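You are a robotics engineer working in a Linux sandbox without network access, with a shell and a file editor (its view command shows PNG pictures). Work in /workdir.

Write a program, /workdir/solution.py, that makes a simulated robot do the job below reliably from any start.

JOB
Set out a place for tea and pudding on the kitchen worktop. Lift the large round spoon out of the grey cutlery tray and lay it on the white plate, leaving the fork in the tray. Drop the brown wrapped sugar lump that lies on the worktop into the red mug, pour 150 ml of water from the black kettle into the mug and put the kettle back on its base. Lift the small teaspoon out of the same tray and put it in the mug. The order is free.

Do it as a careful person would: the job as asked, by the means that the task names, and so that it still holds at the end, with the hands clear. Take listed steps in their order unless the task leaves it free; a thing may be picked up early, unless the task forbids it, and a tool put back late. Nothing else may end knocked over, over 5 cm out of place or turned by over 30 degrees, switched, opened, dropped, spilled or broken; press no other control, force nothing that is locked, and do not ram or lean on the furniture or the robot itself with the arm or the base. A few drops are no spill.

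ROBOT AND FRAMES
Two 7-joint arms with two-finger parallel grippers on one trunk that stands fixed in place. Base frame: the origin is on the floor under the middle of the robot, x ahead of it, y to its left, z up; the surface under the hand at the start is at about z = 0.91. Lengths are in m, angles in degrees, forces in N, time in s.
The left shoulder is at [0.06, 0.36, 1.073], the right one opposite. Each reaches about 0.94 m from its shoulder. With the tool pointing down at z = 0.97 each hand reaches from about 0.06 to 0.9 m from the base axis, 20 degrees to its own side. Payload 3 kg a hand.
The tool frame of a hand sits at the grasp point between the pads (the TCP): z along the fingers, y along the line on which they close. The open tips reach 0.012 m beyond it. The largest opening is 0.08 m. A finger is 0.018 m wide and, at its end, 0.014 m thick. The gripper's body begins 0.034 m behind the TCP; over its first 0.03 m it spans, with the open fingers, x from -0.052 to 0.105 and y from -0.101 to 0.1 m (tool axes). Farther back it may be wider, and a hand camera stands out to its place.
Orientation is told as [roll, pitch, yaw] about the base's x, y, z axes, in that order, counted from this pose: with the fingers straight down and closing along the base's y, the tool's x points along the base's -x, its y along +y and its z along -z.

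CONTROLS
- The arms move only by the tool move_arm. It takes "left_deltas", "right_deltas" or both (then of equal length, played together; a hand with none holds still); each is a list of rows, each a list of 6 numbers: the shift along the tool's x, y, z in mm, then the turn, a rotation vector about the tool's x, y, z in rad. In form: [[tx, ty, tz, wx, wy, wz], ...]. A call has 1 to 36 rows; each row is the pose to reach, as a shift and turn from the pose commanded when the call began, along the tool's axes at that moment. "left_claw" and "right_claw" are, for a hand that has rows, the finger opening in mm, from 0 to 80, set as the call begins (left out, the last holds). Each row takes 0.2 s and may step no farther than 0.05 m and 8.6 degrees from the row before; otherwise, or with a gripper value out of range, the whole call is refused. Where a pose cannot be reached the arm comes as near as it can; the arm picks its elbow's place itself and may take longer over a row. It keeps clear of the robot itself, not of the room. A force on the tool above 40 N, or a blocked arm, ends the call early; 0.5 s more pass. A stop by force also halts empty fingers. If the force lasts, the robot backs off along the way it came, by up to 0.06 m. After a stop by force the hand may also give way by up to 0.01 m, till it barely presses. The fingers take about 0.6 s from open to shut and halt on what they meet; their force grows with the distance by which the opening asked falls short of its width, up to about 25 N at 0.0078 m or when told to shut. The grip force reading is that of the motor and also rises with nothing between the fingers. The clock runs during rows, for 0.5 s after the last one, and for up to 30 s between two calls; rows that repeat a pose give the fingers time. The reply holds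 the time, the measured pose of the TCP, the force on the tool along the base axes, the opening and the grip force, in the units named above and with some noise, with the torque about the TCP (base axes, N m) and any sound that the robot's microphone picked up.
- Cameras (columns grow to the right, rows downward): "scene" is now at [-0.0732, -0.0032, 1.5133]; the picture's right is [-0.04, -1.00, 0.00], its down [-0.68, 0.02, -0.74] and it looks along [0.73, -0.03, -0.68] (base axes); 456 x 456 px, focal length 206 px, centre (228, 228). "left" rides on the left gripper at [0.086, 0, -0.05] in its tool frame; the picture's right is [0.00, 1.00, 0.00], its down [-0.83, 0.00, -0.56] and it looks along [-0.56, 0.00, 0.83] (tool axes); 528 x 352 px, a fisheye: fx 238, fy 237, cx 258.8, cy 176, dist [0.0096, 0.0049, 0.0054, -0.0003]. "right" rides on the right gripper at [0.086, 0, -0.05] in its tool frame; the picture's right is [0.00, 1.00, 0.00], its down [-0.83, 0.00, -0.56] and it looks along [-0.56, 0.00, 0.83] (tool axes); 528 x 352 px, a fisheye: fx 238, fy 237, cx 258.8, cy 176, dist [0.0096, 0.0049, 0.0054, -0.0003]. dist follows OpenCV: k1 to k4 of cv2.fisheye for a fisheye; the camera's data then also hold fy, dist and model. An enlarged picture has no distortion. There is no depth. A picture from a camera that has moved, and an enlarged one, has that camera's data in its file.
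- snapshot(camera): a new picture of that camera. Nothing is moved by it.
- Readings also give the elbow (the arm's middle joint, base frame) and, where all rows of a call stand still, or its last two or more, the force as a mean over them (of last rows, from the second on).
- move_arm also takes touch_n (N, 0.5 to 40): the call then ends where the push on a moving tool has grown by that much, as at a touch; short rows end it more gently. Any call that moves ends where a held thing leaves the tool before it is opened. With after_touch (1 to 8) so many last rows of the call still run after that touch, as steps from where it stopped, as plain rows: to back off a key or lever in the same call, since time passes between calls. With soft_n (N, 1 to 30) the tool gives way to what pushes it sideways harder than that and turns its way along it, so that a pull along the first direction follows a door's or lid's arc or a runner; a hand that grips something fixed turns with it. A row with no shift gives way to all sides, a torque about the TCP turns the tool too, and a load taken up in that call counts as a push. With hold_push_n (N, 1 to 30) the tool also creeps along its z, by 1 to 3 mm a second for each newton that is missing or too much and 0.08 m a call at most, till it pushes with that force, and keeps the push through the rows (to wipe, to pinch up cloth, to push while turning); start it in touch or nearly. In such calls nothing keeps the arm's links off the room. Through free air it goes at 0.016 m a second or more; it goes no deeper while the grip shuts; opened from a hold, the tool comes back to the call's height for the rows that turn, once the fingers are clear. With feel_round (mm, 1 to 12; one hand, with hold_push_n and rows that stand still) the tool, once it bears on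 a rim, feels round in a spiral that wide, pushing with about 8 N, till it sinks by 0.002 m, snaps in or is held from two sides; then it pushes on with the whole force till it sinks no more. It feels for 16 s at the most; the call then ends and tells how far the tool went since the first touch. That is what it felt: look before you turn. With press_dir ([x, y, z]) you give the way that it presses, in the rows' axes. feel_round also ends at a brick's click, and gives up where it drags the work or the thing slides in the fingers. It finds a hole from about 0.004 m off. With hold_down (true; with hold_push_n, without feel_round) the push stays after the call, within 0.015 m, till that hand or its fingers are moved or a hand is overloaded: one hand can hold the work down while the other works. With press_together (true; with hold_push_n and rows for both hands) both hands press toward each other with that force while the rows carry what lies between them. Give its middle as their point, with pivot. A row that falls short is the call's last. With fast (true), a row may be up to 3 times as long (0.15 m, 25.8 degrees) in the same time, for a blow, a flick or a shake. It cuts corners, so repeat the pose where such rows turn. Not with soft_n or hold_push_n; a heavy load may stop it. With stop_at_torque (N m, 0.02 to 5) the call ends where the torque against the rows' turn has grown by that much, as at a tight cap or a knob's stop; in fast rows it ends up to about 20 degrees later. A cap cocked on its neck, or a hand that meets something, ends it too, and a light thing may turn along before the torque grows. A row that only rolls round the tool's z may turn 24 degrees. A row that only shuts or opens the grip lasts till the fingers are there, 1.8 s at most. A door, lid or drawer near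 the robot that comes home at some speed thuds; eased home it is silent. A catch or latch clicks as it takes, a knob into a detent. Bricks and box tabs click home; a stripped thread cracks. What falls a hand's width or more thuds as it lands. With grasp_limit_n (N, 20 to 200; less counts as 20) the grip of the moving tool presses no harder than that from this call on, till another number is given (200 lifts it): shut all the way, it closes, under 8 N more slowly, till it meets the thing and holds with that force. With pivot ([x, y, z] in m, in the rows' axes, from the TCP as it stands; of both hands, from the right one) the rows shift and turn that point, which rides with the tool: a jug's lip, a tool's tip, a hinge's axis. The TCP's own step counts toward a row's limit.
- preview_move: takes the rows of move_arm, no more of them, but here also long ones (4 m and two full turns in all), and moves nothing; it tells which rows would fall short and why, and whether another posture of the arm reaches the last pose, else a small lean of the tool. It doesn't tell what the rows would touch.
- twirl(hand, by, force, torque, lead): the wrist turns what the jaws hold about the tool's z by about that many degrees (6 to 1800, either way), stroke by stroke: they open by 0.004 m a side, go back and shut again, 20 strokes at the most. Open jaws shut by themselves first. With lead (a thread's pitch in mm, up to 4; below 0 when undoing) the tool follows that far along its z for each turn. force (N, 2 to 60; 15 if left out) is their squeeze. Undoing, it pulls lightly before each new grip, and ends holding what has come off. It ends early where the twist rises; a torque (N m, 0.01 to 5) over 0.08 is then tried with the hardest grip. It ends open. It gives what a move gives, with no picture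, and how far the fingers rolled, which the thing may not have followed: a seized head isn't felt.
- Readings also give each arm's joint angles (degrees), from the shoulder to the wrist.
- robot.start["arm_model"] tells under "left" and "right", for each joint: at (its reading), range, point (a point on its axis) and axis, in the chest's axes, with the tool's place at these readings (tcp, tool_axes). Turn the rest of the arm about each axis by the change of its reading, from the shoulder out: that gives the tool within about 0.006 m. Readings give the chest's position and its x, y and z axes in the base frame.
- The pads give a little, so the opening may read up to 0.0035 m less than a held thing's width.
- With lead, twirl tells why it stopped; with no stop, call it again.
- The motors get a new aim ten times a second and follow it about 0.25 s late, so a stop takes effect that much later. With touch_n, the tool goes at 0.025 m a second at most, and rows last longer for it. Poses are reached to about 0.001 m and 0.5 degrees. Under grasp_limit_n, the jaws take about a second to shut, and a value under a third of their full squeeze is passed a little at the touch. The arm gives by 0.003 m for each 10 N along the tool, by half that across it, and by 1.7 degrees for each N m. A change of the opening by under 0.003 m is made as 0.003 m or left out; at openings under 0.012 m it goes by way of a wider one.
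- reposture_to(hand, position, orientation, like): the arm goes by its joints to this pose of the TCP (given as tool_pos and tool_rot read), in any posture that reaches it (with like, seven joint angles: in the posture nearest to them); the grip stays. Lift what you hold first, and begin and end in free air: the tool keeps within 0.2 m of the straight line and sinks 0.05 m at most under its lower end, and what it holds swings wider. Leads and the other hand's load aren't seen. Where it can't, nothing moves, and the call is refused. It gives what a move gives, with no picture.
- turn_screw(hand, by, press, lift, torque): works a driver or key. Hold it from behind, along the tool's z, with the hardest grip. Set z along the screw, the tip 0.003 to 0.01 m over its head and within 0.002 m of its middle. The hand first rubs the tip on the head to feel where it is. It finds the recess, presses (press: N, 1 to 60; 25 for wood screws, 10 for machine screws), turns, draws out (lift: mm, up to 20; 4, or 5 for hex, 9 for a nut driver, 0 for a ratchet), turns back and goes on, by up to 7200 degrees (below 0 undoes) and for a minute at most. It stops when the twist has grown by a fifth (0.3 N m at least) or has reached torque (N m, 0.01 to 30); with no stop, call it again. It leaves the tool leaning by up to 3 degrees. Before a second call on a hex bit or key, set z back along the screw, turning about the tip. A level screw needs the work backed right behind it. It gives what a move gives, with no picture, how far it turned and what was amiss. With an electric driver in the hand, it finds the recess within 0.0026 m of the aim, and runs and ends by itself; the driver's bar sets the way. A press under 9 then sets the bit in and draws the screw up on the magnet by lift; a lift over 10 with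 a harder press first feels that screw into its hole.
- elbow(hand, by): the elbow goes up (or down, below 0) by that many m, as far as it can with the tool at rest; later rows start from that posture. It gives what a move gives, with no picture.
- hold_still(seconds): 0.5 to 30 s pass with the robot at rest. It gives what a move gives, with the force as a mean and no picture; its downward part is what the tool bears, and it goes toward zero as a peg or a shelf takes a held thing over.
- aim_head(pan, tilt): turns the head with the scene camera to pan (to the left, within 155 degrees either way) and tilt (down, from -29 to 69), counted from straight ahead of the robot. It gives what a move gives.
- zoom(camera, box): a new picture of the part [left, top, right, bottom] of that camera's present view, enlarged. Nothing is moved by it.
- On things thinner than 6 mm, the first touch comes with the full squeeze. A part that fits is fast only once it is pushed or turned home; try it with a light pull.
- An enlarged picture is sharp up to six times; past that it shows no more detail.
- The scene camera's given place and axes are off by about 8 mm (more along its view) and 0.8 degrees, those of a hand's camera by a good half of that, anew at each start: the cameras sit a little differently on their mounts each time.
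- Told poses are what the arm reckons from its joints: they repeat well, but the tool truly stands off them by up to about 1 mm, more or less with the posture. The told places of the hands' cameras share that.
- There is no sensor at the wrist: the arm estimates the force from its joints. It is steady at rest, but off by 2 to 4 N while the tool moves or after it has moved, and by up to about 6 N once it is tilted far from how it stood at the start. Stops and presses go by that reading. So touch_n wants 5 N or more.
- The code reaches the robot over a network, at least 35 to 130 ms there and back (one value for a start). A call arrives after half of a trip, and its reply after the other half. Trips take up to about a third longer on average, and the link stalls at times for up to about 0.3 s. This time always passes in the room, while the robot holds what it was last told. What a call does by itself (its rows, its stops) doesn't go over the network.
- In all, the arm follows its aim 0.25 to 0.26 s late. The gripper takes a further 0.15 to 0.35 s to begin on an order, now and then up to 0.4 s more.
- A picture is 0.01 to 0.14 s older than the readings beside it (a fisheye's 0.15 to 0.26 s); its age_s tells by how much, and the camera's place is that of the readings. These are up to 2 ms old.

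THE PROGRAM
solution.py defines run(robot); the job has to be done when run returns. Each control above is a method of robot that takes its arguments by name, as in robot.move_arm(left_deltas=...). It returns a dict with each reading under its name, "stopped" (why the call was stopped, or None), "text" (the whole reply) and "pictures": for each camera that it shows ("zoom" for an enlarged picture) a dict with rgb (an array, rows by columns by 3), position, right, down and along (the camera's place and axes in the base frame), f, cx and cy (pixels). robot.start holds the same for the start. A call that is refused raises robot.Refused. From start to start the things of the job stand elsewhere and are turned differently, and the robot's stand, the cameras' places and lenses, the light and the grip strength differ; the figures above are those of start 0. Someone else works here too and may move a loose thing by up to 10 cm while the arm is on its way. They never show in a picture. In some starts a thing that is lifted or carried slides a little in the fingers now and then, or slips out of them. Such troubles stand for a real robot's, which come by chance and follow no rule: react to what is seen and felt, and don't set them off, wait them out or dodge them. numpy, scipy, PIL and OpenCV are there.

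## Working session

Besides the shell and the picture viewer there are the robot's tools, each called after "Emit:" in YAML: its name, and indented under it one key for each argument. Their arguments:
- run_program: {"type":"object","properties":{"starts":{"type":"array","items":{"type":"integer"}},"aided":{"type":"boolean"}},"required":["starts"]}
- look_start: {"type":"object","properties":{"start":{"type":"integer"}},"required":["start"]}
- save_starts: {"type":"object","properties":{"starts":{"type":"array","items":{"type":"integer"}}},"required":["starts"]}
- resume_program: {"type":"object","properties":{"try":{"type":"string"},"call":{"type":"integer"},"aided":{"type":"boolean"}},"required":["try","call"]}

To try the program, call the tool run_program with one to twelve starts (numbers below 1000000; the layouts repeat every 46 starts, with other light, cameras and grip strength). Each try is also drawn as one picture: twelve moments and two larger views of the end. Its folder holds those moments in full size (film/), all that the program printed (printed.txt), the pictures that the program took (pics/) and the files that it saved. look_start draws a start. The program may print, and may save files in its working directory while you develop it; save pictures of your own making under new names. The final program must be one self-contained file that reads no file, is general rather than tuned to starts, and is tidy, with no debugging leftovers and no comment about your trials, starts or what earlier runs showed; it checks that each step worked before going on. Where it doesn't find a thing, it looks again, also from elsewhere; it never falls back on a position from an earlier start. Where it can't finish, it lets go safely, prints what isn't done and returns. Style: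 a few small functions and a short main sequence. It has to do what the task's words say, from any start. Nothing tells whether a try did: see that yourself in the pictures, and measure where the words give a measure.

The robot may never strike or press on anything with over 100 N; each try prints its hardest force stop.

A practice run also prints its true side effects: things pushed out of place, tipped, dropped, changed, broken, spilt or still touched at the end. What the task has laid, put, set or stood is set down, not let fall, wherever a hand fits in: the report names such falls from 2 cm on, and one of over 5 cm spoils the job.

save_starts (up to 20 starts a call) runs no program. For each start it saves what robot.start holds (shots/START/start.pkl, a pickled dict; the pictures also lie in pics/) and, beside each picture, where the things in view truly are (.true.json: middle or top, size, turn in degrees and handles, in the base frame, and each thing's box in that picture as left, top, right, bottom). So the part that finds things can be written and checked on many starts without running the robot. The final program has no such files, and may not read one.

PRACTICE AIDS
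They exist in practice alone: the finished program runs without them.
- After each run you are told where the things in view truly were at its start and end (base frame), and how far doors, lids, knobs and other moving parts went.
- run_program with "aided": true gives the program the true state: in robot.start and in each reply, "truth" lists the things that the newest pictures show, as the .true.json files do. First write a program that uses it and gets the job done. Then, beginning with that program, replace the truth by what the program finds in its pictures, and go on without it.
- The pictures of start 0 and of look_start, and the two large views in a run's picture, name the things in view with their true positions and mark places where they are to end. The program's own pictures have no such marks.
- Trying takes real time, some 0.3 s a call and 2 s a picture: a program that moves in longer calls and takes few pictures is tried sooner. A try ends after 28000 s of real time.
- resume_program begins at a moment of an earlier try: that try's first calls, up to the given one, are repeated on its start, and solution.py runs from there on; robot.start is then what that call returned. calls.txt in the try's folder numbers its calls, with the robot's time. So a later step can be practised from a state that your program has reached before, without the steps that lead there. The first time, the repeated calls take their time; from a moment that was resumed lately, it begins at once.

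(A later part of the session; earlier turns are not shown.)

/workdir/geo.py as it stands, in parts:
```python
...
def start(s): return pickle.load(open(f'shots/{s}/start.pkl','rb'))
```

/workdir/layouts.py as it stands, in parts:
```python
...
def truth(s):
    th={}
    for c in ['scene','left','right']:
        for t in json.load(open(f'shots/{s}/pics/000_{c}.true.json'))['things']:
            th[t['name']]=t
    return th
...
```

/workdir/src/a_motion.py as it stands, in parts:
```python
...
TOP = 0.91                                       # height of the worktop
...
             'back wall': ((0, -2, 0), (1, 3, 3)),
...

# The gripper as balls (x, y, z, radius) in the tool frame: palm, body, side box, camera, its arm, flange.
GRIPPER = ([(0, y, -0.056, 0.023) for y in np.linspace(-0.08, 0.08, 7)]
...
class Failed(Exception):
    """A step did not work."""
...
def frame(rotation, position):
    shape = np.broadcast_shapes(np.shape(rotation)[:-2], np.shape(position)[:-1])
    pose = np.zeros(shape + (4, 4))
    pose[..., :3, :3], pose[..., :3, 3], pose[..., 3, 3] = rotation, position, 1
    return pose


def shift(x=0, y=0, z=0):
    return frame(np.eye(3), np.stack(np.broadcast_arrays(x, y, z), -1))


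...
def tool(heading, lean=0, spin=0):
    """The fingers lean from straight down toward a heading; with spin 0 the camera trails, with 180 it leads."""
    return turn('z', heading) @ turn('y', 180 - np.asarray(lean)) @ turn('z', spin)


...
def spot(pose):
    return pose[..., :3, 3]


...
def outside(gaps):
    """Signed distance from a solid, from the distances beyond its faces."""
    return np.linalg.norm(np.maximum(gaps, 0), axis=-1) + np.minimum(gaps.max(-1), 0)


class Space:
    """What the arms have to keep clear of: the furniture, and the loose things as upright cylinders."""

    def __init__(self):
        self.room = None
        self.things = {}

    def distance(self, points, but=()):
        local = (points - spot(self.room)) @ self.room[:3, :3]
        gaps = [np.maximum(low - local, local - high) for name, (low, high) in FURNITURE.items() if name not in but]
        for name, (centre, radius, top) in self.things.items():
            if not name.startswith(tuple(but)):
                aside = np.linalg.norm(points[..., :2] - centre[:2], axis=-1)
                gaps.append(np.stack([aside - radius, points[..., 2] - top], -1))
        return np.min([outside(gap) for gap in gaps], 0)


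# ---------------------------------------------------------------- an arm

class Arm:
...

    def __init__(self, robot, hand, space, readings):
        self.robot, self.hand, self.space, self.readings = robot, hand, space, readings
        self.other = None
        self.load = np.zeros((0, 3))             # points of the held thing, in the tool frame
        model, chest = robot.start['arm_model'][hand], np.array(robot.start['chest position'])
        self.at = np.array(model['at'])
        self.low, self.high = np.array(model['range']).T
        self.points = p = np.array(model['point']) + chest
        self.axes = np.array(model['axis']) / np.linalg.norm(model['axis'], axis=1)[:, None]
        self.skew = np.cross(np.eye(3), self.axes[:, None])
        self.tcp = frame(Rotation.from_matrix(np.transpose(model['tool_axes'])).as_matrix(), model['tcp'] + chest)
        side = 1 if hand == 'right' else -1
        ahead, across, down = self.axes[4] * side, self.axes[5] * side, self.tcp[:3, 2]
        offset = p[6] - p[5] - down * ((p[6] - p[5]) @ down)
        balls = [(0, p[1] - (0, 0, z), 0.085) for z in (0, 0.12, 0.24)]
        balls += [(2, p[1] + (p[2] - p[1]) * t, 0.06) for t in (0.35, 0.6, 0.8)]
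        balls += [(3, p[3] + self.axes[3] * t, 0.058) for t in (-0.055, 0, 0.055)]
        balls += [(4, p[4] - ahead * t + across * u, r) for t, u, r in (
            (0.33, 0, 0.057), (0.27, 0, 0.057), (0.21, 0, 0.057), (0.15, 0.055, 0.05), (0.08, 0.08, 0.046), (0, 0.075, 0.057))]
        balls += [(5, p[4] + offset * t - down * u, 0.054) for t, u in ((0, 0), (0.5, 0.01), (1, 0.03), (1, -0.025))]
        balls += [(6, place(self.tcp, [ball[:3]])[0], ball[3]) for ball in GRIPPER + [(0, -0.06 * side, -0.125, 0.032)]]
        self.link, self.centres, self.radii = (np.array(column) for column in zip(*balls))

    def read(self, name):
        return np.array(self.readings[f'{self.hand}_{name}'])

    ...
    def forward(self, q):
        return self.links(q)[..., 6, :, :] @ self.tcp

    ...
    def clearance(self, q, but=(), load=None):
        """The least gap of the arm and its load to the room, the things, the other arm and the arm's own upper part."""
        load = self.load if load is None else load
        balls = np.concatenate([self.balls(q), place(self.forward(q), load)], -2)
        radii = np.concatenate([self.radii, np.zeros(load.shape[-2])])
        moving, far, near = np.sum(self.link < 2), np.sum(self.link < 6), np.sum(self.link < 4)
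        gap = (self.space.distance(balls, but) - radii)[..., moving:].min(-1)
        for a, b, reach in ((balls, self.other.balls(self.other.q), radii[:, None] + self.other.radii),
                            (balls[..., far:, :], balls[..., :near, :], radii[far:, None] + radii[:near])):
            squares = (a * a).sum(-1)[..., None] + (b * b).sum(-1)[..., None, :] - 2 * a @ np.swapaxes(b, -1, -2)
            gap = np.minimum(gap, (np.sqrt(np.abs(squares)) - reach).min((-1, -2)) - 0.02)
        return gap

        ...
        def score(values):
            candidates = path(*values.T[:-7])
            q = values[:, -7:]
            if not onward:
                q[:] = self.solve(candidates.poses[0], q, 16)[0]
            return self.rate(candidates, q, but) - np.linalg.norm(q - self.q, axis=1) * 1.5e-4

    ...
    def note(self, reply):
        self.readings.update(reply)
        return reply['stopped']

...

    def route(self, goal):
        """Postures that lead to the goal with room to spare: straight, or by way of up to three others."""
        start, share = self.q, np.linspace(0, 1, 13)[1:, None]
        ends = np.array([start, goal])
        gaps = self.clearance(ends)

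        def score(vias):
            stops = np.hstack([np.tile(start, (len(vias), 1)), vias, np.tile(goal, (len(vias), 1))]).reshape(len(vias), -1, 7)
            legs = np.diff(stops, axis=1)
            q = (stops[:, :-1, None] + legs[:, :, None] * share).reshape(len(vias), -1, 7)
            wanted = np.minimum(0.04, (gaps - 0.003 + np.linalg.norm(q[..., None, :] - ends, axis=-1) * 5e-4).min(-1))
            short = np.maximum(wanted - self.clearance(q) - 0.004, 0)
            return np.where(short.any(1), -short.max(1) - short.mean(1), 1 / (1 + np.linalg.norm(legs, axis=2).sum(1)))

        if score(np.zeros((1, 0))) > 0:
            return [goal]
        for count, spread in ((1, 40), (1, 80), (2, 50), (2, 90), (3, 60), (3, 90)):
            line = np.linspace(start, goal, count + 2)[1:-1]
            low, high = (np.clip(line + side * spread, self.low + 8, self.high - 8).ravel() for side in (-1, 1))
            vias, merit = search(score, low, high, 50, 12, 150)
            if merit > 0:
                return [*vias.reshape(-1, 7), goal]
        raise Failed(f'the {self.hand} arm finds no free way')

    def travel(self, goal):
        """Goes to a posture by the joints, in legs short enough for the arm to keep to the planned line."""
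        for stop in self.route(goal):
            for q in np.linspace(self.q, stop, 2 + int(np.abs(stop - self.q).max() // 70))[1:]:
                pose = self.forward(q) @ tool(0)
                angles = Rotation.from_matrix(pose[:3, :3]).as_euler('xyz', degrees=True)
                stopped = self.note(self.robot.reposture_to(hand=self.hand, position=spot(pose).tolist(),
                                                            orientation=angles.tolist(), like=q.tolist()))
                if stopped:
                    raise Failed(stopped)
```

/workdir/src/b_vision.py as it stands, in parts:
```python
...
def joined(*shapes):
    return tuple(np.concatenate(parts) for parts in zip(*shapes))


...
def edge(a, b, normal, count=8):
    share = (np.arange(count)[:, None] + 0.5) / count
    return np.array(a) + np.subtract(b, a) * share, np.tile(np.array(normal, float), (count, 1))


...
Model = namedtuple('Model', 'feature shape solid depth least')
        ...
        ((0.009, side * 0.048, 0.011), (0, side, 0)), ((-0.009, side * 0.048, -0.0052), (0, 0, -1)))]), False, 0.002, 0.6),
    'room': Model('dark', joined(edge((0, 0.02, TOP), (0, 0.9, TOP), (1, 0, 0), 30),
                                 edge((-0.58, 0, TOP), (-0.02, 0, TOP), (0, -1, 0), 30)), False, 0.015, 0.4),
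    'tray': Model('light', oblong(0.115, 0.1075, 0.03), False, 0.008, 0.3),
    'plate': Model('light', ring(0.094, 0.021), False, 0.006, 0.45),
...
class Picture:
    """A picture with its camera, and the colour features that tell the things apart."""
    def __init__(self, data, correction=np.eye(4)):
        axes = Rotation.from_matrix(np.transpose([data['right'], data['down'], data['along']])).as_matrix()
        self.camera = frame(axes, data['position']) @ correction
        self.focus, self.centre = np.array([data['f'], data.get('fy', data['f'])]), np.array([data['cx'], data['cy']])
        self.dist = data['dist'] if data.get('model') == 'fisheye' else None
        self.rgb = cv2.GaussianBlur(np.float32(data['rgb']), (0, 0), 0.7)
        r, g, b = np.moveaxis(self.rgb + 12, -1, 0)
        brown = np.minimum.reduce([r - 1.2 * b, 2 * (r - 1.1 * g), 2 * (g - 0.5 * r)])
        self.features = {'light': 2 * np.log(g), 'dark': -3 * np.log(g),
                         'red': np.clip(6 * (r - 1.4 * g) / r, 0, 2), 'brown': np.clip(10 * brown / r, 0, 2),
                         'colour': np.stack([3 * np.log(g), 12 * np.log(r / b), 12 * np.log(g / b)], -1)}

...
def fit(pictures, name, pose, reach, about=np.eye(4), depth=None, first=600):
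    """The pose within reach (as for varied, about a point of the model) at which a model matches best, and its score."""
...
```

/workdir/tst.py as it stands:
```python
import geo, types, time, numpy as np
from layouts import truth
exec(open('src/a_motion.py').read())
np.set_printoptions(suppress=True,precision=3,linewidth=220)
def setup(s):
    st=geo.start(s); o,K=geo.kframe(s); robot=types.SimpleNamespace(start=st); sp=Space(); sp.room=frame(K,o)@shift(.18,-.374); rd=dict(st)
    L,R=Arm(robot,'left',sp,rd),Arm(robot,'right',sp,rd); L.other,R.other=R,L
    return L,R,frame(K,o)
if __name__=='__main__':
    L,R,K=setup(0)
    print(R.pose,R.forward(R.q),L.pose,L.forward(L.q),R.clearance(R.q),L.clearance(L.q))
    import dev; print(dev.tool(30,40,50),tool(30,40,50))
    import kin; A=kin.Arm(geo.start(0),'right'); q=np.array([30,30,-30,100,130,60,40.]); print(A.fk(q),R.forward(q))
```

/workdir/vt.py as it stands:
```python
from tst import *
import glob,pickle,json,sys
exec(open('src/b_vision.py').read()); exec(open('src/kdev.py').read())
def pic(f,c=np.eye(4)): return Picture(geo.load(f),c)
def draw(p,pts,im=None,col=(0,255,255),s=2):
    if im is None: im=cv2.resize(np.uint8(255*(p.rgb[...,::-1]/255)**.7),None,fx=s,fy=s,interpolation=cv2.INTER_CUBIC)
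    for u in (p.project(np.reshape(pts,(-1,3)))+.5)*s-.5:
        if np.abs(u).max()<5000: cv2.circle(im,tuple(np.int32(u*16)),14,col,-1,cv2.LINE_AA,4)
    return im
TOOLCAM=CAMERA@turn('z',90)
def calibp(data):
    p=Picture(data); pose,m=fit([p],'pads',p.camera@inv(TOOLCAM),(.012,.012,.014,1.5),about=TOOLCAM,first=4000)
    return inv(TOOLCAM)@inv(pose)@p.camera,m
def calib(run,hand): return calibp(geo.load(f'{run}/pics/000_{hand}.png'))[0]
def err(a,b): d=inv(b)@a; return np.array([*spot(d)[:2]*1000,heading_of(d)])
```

```bash
cd /workdir && python3 - <<'EOF'
s=open('src/a_motion.py').read()
s=s.replace('''# The gripper as balls''','''# The loose things as upright cylinders (x, y, radius, top) in their own frames.
BULK = {'mug': [(0, 0, 0.04, 0.092), (0.062, 0, 0.016, 0.08)],
        'plate': [(0, 0, 0.095, 0.022)],
        'sugar': [(0, 0, 0.02, 0.012)],
        'tray': [(x, y, 0.07, 0.03) for x in (-0.058, 0.058) for y in (-0.054, 0.054)],
        'base': [(0, 0, 0.087, 0)],
        'kettle': [(0, 0, 0.075, 0.15), (0, 0, 0.058, 0.215), (-0.01, 0, 0.013, 0.238), (0.054, -0.093, 0.02, 0.03)],
        'kettle handle': [(0.075, 0, 0.012, 0.205), (0.112, 0, 0.016, 0.2)],
        'head': [(-0.1, 0, 0.12, 1.65)]}

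# The gripper as balls''')
a=s.index('class Space:'); b=s.index('# ---------------------------------------------------------------- an arm')
s=s[:a]+'''def distance(poses, points, but=()):
    """From points to the nearest of the furniture and of the things whose poses are known."""
    local = (points - spot(poses['room'])) @ poses['room'][:3, :3]
    gaps = [np.maximum(low - local, local - high) for name, (low, high) in FURNITURE.items() if name not in but]
    for name, cylinders in BULK.items():
        pose = poses.get(name.split()[0])
        if pose is not None and not name.startswith(tuple(but)):
            for x, y, radius, top in cylinders:
                away = points - spot(pose @ shift(x, y, top))
                gaps.append(np.stack([np.hypot(away[..., 0], away[..., 1]) - radius, away[..., 2]], -1))
    return np.min([outside(gap) for gap in gaps], 0)


'''+s[b:]
s=s.replace("def __init__(self, robot, hand, space, readings):\n        self.robot, self.hand, self.space, self.readings = robot, hand, space, readings","def __init__(self, robot, hand, poses, readings):\n        self.robot, self.hand, self.poses, self.readings = robot, hand, poses, readings")
s=s.replace("self.space.distance(balls, but)","distance(self.poses, balls, but)")
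s=s.replace("def route(self, goal):","def route(self, goal, straight):").replace("if score(np.zeros((1, 0))) > 0:","if straight and score(np.zeros((1, 0))) > 0:")
a=s.index('    def travel(self')
s=s[:a]+'''    def travel(self, goal):
        """Goes to a posture by the joints, in legs short enough for the arm to keep to the planned line."""
        for attempt in range(5):
            try:
                for stop in self.route(goal, attempt == 0):
                    for q in np.linspace(self.q, stop, 2 + int(np.abs(stop - self.q).max() // 70))[1:]:
                        pose = self.forward(q) @ tool(0)
                        angles = Rotation.from_matrix(pose[:3, :3]).as_euler('xyz', degrees=True)
                        stopped = self.note(self.robot.reposture_to(hand=self.hand, position=spot(pose).tolist(),
                                                                    orientation=angles.tolist(), like=q.tolist()))
                        if stopped:
                            raise Failed(stopped)
                return
            except self.robot.Refused:
                log('REFUSED', self.hand, self.q, q)
                continue
        raise Failed(f'the {self.hand} arm refuses its way')
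'''
open('src/a_motion.py','w').write(s)
s=open('src/b_vision.py').read()
a=s.index("    'room': Model("); b=s.index("    'tray': Model(")
s=s[:a]+'''    'room': Model('green', joined(edge((0, 0.01, TOP), (0, 0.9, TOP), (0, 0, -1), 40),
                                  edge((0, 0, TOP), (0, 0, TOP + 0.3), (0, -1, 0), 20)), False, 0.008, 0.2),
'''+s[b:]
s=s.replace("'dark': -3 * np.log(g),","'dark': -3 * np.log(g), 'green': np.clip((g - b - 15) / 25, 0, 3) * np.clip(8 * (g - r) / g, 0, 1),")
open('src/b_vision.py','w').write(s)
s=open('tst.py').read()
s=s.replace("sp=Space(); sp.room=frame(K,o)@shift(.18,-.374)","sp={'room':frame(K,o)@shift(.18,-.374),'head':np.eye(4)}")
open('tst.py','w').write(s)
EOF
cat > t9.py <<'EOF'
from vt import *
np.set_printoptions(precision=0,linewidth=250)
out=[]
for s in range(46):
    L,R,K=setup(s); T=truth(s); D=L.robot.start['pictures']; room=K@shift(.18,-.374)
    S=Picture(D['scene'])
    r,m0=fit([S],'room',shift(.9,-.2),(.5,.8,0,70),depth=.1,first=15000)
    r,m=fit([S],'room',r,(.08,.08,0,8),depth=.02); out.append([s,*err(r,room),m0*100,m*100])
print(np.array(out).T)
EOF
time python3 t9.py
```

```text
[[  0.   1.   2.   3.   4.   5.   6.   7.   8.   9.  10.  11.  12.  13.  14.  15.  16.  17.  18.  19.  20.  21.  22.  23.  24.  25.  26.  27.  28.  29.  30.  31.  32.  33.  34.  35.  36.  37.  38.  39.  40.  41.  42.  43.  44.  45.]
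 [ 32.   9. -27.  15.  38. -14.  15.  -4.  39.  14.  29.  -8. -22.   1.   7.   7.   1. -19. -19.   6.   2.  29.  -2.  26.   5.  -1. -26.  41.  41.  29.  32.  -4. -12.   0.  35.  30. -31.  22.  31. -46.  -2. -12. -16. -19.  26.  10.]
 [ 96. 451. 451. 478. 446. 396.  23. 873. 439.  25. 471. 467.  22.  10. 423. 444. 483.  14. 445. 491. 457. 400. 459. 836. 448. 454. 473. 416. -15. 439. 482. 416. 428. 435. 461. 449.  26. 437. 437. 433. 439. 448. 428. 456. 462.  -9.]
 [ -0.   0.   0.  -0.   0.   0.   0.  -4.  -2.   0.  -3.   0.  -0.  -1.   1.  -1.  -1.  -0.  -2.   0.  -1.  -0.  -0.  -1.  -1.  -3.   0.   0.  -1.  -2.  -2.   1.   2.  -0.  -2.  -2.  -2.  -3.  -0.  -2.  -2.  -3.  -2.  -2.  -2.   1.]
 [ 54.  59.  59.  55.  57.  57.  58.  51.  54.  55.  55.  57.  55.  56.  60.  52.  59.  61.  53.  53.  53.  57.  56.  41.  58.  56.  55.  58.  59.  58.  58.  55.  56.  50.  60.  55.  59.  54.  57.  50.  56.  57.  57.  55.  58.  59.]
 [ 40.  42.  43.  47.  44.  42.  47.  34.  42.  44.  43.  46.  44.  42.  48.  39.  47.  48.  43.  43.  44.  46.  45.  31.  45.  43.  44.  43.  48.  42.  46.  43.  46.  38.  46.  44.  47.  42.  43.  39.  43.  46.  46.  44.  48.  45.]]
real	0m34.835s
user	0m31.383s
sys	0m4.096s
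```

```bash
cd /workdir; ls; ls src; wc -l src/*; cat src/a_motion.py
```

```text
__pycache__
dev.py
geo.py
kin.py
layouts.py
mine
mont.py
pics
reach.py
rect.py
room.py
runs
shots
solution.py
src
src_old
start0
study.py
study2.py
study3.py
study4.py
study5.py
study6.py
study7.py
t1.py
t10.py
t2.py
t3.py
t4.py
t5.py
t6.py
t7.py
t8.py
t9.py
tst.py
vt.py
a_motion.py
b_vision.py
devtools.py
exp1.py
exp2.py
kdev.py
  320 src/a_motion.py
  169 src/b_vision.py
   19 src/devtools.py
   41 src/exp1.py
   24 src/exp2.py
   31 src/kdev.py
  604 total
from collections import namedtuple

import cv2
import numpy as np
from numpy.linalg import inv
from scipy import ndimage
from scipy.interpolate import PchipInterpolator
from scipy.spatial.transform import Rotation

RNG = np.random.default_rng(0)
TOP = 0.91                                       # height of the worktop

# The furniture as boxes. Room frame: origin under the worktop's back right corner, x into the wall, y to the left.
FURNITURE = {'worktop': ((-0.61, -2, 0), (1, 3, TOP)),
             'back wall': ((0, -2, 0), (1, 3, 3)),
             'cabinet': ((-0.595, -2, 0), (1, 0, 3)),
             'cabinet handle': ((-0.635, -0.065, 1), (0, -0.035, 1.25)),
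             'cupboards': ((-0.355, -2, 1.375), (1, 3, 3)),
             'cupboard handle': ((-0.39, 0.47, 1.385), (0, 0.5, 1.62)),
             'tap': ((-0.3, 0.95, 0), (1, 3, 1.25))}

# The loose things as upright cylinders (x, y, radius, top) in their own frames.
BULK = {'mug': [(0, 0, 0.04, 0.092), (0.062, 0, 0.016, 0.08)],
        'plate': [(0, 0, 0.095, 0.022)],
        'sugar': [(0, 0, 0.02, 0.012)],
        'tray': [(x, y, 0.07, 0.03) for x in (-0.058, 0.058) for y in (-0.054, 0.054)],
        'base': [(0, 0, 0.087, 0)],
        'kettle': [(0, 0, 0.075, 0.15), (0, 0, 0.058, 0.215), (-0.01, 0, 0.013, 0.238), (0.054, -0.093, 0.02, 0.03)],
        'kettle handle': [(0.075, 0, 0.012, 0.205), (0.112, 0, 0.016, 0.2)],
        'head': [(-0.1, 0, 0.12, 1.65)]}

# The gripper as balls (x, y, z, radius) in the tool frame: palm, body, side box, camera, its arm, flange.
GRIPPER = ([(0, y, -0.056, 0.023) for y in np.linspace(-0.08, 0.08, 7)]
           + [(0, y, -0.085, 0.029) for y in np.linspace(-0.075, 0.075, 5)]
           + [(-0.036, 0, -0.055, 0.024), (0.092, 0, -0.063, 0.022), (0.055, 0, -0.078, 0.012), (0, 0, -0.13, 0.048)])


# Poses of the tool, one array of candidates for each stop. The load (points in the tool frame) is
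# carried from the stop numbered `taken` on.
Path = namedtuple('Path', 'poses cost load taken', defaults=(0, None, 0))


class Failed(Exception):
    """A step did not work."""


def search(score, low, high, count=200, rounds=20, first=1000):
    """Evolves values between low and high toward the highest score. Gives the best values and their score."""
    values = RNG.uniform(low, high, (first, len(low)))
    best, scores = values[:0], []
    for _ in range(rounds):
        scores = np.concatenate([scores, score(values)])
        order = np.argsort(-scores)[:count // 5]
        best, scores = np.vstack([best, values])[order], scores[order]
        a, b, c = best[RNG.integers(len(best), size=(3, count))]
        values = np.clip(a + RNG.uniform(0.05, 0.8, (count, 1)) * (b - c), low, high)
    return best[0], scores[0]


# ---------------------------------------------------------------- poses (4 x 4 matrices, or arrays of them)

def frame(rotation, position):
    shape = np.broadcast_shapes(np.shape(rotation)[:-2], np.shape(position)[:-1])
    pose = np.zeros(shape + (4, 4))
    pose[..., :3, :3], pose[..., :3, 3], pose[..., 3, 3] = rotation, position, 1
    return pose


def shift(x=0, y=0, z=0):
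    return frame(np.eye(3), np.stack(np.broadcast_arrays(x, y, z), -1))


def turn(axis, degrees):
    angles = np.reshape(degrees, (-1, 1)).astype(float)
    return frame(Rotation.from_euler(axis, angles, degrees=True).as_matrix().reshape(np.shape(degrees) + (3, 3)), np.zeros(3))


def tool(heading, lean=0, spin=0):
    """The fingers lean from straight down toward a heading; with spin 0 the camera trails, with 180 it leads."""
    return turn('z', heading) @ turn('y', 180 - np.asarray(lean)) @ turn('z', spin)


def place(pose, points):
    return np.asarray(points) @ np.swapaxes(pose[..., :3, :3], -1, -2) + pose[..., None, :3, 3]


def spot(pose):
    return pose[..., :3, 3]


def heading_of(pose):
    return np.degrees(np.arctan2(pose[..., 1, 0], pose[..., 0, 0]))


def wrap(degrees):
    return (degrees + 180) % 360 - 180


def rotvec(a, b):
    """The turn from pose a to pose b, about the base's axes."""
    change = b[..., :3, :3] @ np.swapaxes(a[..., :3, :3], -1, -2)
    return Rotation.from_matrix(change.reshape(-1, 3, 3)).as_rotvec().reshape(change.shape[:-1])


def blend(a, b, share):
    part = rotvec(a, b) * share
    change = Rotation.from_rotvec(part.reshape(-1, 3)).as_matrix().reshape(part.shape + (3,))
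    return frame(change @ a[..., :3, :3], spot(a) + (spot(b) - spot(a)) * share)


def between(a, b, steps):
    return [blend(a, b, (i + 1) / steps) for i in range(steps)]


# ---------------------------------------------------------------- free space

def outside(gaps):
    """Signed distance from a solid, from the distances beyond its faces."""
    return np.linalg.norm(np.maximum(gaps, 0), axis=-1) + np.minimum(gaps.max(-1), 0)


def distance(poses, points, but=()):
    """From points to the nearest of the furniture and of the things whose poses are known."""
    local = (points - spot(poses['room'])) @ poses['room'][:3, :3]
    gaps = [np.maximum(low - local, local - high) for name, (low, high) in FURNITURE.items() if name not in but]
    for name, cylinders in BULK.items():
        pose = poses.get(name.split()[0])
        if pose is not None and not name.startswith(tuple(but)):
            for x, y, radius, top in cylinders:
                away = points - spot(pose @ shift(x, y, top))
                gaps.append(np.stack([np.hypot(away[..., 0], away[..., 1]) - radius, away[..., 2]], -1))
    return np.min([outside(gap) for gap in gaps], 0)


# ---------------------------------------------------------------- an arm

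class Arm:
    """One arm: its kinematics, a model of its bulk, and moves that are checked against the free space."""

    def __init__(self, robot, hand, poses, readings):
        self.robot, self.hand, self.poses, self.readings = robot, hand, poses, readings
        self.other = None
        self.load = np.zeros((0, 3))             # points of the held thing, in the tool frame
        model, chest = robot.start['arm_model'][hand], np.array(robot.start['chest position'])
        self.at = np.array(model['at'])
        self.low, self.high = np.array(model['range']).T
        self.points = p = np.array(model['point']) + chest
        self.axes = np.array(model['axis']) / np.linalg.norm(model['axis'], axis=1)[:, None]
        self.skew = np.cross(np.eye(3), self.axes[:, None])
        self.tcp = frame(Rotation.from_matrix(np.transpose(model['tool_axes'])).as_matrix(), model['tcp'] + chest)
        side = 1 if hand == 'right' else -1
        ahead, across, down = self.axes[4] * side, self.axes[5] * side, self.tcp[:3, 2]
        offset = p[6] - p[5] - down * ((p[6] - p[5]) @ down)
        balls = [(0, p[1] - (0, 0, z), 0.085) for z in (0, 0.12, 0.24)]
        balls += [(2, p[1] + (p[2] - p[1]) * t, 0.06) for t in (0.35, 0.6, 0.8)]
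        balls += [(3, p[3] + self.axes[3] * t, 0.058) for t in (-0.055, 0, 0.055)]
        balls += [(4, p[4] - ahead * t + across * u, r) for t, u, r in (
            (0.33, 0, 0.057), (0.27, 0, 0.057), (0.21, 0, 0.057), (0.15, 0.055, 0.05), (0.08, 0.08, 0.046), (0, 0.075, 0.057))]
        balls += [(5, p[4] + offset * t - down * u, 0.054) for t, u in ((0, 0), (0.5, 0.01), (1, 0.03), (1, -0.025))]
        balls += [(6, place(self.tcp, [ball[:3]])[0], ball[3]) for ball in GRIPPER + [(0, -0.06 * side, -0.125, 0.032)]]
        self.link, self.centres, self.radii = (np.array(column) for column in zip(*balls))

    def read(self, name):
        return np.array(self.readings[f'{self.hand}_{name}'])

    @property
    def q(self):
        return self.read('joint angles')

    @property
    def pose(self):
        rotation = Rotation.from_euler('xyz', self.read('tool_rot'), degrees=True).as_matrix()
        return frame(rotation, self.read('tool_pos')) @ tool(0)

    # kinematics, for any array of postures

    def links(self, q):
        angle = np.radians(q - self.at)[..., None, None]
        rotation = np.eye(3) + np.sin(angle) * self.skew + (1 - np.cos(angle)) * (self.skew @ self.skew)
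        links = frame(rotation, self.points - (rotation @ self.points[..., None])[..., 0])
        for i in range(1, 7):
            links[..., i, :, :] = links[..., i - 1, :, :] @ links[..., i, :, :]
        return links

    def forward(self, q):
        return self.links(q)[..., 6, :, :] @ self.tcp

    def balls(self, q):
        links = self.links(q)
        return np.concatenate([place(links[..., i, :, :], self.centres[self.link == i]) for i in range(7)], -2)

    def solve(self, pose, q, rounds):
        """Damped least-motion steps toward the pose, as the arm itself takes them. Gives the posture and its miss."""
        for _ in range(rounds):
            links = self.links(q)
            now = links[..., 6, :, :] @ self.tcp
            axes = (links[..., :3, :3] @ self.axes[..., None])[..., 0]
            points = (links[..., :3, :3] @ self.points[..., None])[..., 0] + spot(links)
            miss = np.concatenate([spot(pose) - spot(now), 0.3 * rotvec(now, pose)], -1)
            jacobian = np.concatenate([np.cross(axes, spot(now)[..., None, :] - points), 0.3 * axes], -1)
            square = np.swapaxes(jacobian, -1, -2) @ jacobian + 4e-4 * np.eye(6)
            step = np.degrees(jacobian @ np.linalg.solve(square, miss[..., None]))[..., 0]
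            q = np.clip(q + step / np.maximum(1, np.abs(step).max(-1, keepdims=True) / 20), self.low, self.high)
        return q, np.linalg.norm(miss, axis=-1)

    def clearance(self, q, but=(), load=None):
        """The least gap of the arm and its load to the room, the things, the other arm and the arm's own upper part."""
        load = self.load if load is None else load
        balls = np.concatenate([self.balls(q), place(self.forward(q), load)], -2)
        radii = np.concatenate([self.radii, np.zeros(load.shape[-2])])
        moving, far, near = np.sum(self.link < 2), np.sum(self.link < 6), np.sum(self.link < 4)
        gap = (distance(self.poses, balls, but) - radii)[..., moving:].min(-1)
        for a, b, reach in ((balls, self.other.balls(self.other.q), radii[:, None] + self.other.radii),
                            (balls[..., far:, :], balls[..., :near, :], radii[far:, None] + radii[:near])):
            squares = (a * a).sum(-1)[..., None] + (b * b).sum(-1)[..., None, :] - 2 * a @ np.swapaxes(b, -1, -2)
            gap = np.minimum(gap, (np.sqrt(np.abs(squares)) - reach).min((-1, -2)) - 0.02)
        return gap

    def rate(self, path, q, but=()):
        """Plays candidate paths through. The merit grows with clearance and joint slack, and is below 0 where they fail."""
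        ease, fault, travel = [], 0, 0
        for i, pose in enumerate(path.poses):
            last, (q, miss) = q, self.solve(pose, q, 4)
            gap = self.clearance(q, but, path.load if i >= path.taken else None)
            slack = np.minimum(q - self.low, self.high - q - (0, 0, 0, 3, 0, 0, 0)).min(-1) / 1000
            ease.append([np.minimum(gap, 0.04), np.minimum(slack, 0.02)])
            fault = np.maximum(fault, np.maximum.reduce([0.004 - gap, 0.004 - slack, miss - 0.002]))
            travel = travel + np.linalg.norm(q - last, axis=-1)
        merit = 1 + 5 * (np.min(ease, 0) + np.mean(ease, 0) / 2).sum(0) - path.cost - travel * 1e-4
        return np.where(fault > 0, -fault, merit)

    def plan(self, path, bounds=(), onward=False, but=(), effort=1):
        """Searches a family of paths, begun in any elbow-up posture or onward from the present one.
        Gives the merit, the path's values and its first posture."""
        postures = [self.q] * 2 if onward else [(-60, -40, -110, 30, -155, -20, -200), (130, 70, 110, 160, 155, 120, 110)]
        low, high = np.hstack([np.reshape(bounds, (-1, 2)).T, postures])

        def score(values):
            candidates = path(*values.T[:-7])
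            q = values[:, -7:]
            if not onward:
                q[:] = self.solve(candidates.poses[0], q, 16)[0]
            return self.rate(candidates, q, but) - np.linalg.norm(q - self.q, axis=1) * 1.5e-4

        best, merit = search(score, low, high, 100, int(7 * effort), int(400 * effort))
        return merit, best[:-7], best[-7:]

    # moves

    def note(self, reply):
        self.readings.update(reply)
        return reply['stopped']

    def move(self, *poses, step=0.03, swing=6, claw=None, rest=0, **options):
        """Straight moves through the poses, in rows no longer than step (m) and swing (degrees). Tells of a stop."""
        rows = [self.pose]
        for pose in poses:
            size = max(np.linalg.norm(spot(pose) - spot(rows[-1])) / step, np.degrees(np.linalg.norm(rotvec(rows[-1], pose))) / swing)
            rows += between(rows[-1], pose, max(1, int(np.ceil(size))))
        rows = rows[1:] + rows[-1:] * rest
        if claw is not None:
            options[f'{self.hand}_claw'] = float(claw)
        for part in np.array_split(rows, -(-len(rows) // 36)):
            local = np.linalg.inv(self.pose) @ part
            options[f'{self.hand}_deltas'] = np.hstack([1000 * spot(local), rotvec(np.eye(4), local)]).tolist()
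            stopped = self.note(self.robot.move_arm(**options))
            if stopped:
                return stopped

    def go(self, *poses, **options):
        stopped = self.move(*poses, **options)
        if stopped:
            raise Failed(stopped)

    def grip(self, opening):
        """Sets the fingers (mm) and gives the width that they reach (m)."""
        self.note(self.robot.move_arm(**{f'{self.hand}_deltas': [[0] * 6] * 3, f'{self.hand}_claw': float(opening)}))
        return self.read('width')

    def route(self, goal, straight):
        """Postures that lead to the goal with room to spare: straight, or by way of up to three others."""
        start, share = self.q, np.linspace(0, 1, 13)[1:, None]
        ends = np.array([start, goal])
        gaps = self.clearance(ends)

        def score(vias):
            stops = np.hstack([np.tile(start, (len(vias), 1)), vias, np.tile(goal, (len(vias), 1))]).reshape(len(vias), -1, 7)
            legs = np.diff(stops, axis=1)
            q = (stops[:, :-1, None] + legs[:, :, None] * share).reshape(len(vias), -1, 7)
            wanted = np.minimum(0.04, (gaps - 0.003 + np.linalg.norm(q[..., None, :] - ends, axis=-1) * 5e-4).min(-1))
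            short = np.maximum(wanted - self.clearance(q) - 0.004, 0)
            return np.where(short.any(1), -short.max(1) - short.mean(1), 1 / (1 + np.linalg.norm(legs, axis=2).sum(1)))

        if straight and score(np.zeros((1, 0))) > 0:
            return [goal]
        for count, spread in ((1, 40), (1, 80), (2, 50), (2, 90), (3, 60), (3, 90)):
            line = np.linspace(start, goal, count + 2)[1:-1]
            low, high = (np.clip(line + side * spread, self.low + 8, self.high - 8).ravel() for side in (-1, 1))
            vias, merit = search(score, low, high, 50, 12, 150)
            if merit > 0:
                return [*vias.reshape(-1, 7), goal]
        raise Failed(f'the {self.hand} arm finds no free way')

    def travel(self, goal):
        """Goes to a posture by the joints, in legs short enough for the arm to keep to the planned line."""
        for attempt in range(5):
            try:
                for stop in self.route(goal, attempt == 0):
                    for q in np.linspace(self.q, stop, 2 + int(np.abs(stop - self.q).max() // 70))[1:]:
                        pose = self.forward(q) @ tool(0)
                        angles = Rotation.from_matrix(pose[:3, :3]).as_euler('xyz', degrees=True)
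                        stopped = self.note(self.robot.reposture_to(hand=self.hand, position=spot(pose).tolist(),
                                                                    orientation=angles.tolist(), like=q.tolist()))
                        if stopped:
                            raise Failed(stopped)
                return
            except self.robot.Refused:
                log('REFUSED', self.hand, self.q, q)
                continue
        raise Failed(f'the {self.hand} arm refuses its way')
```

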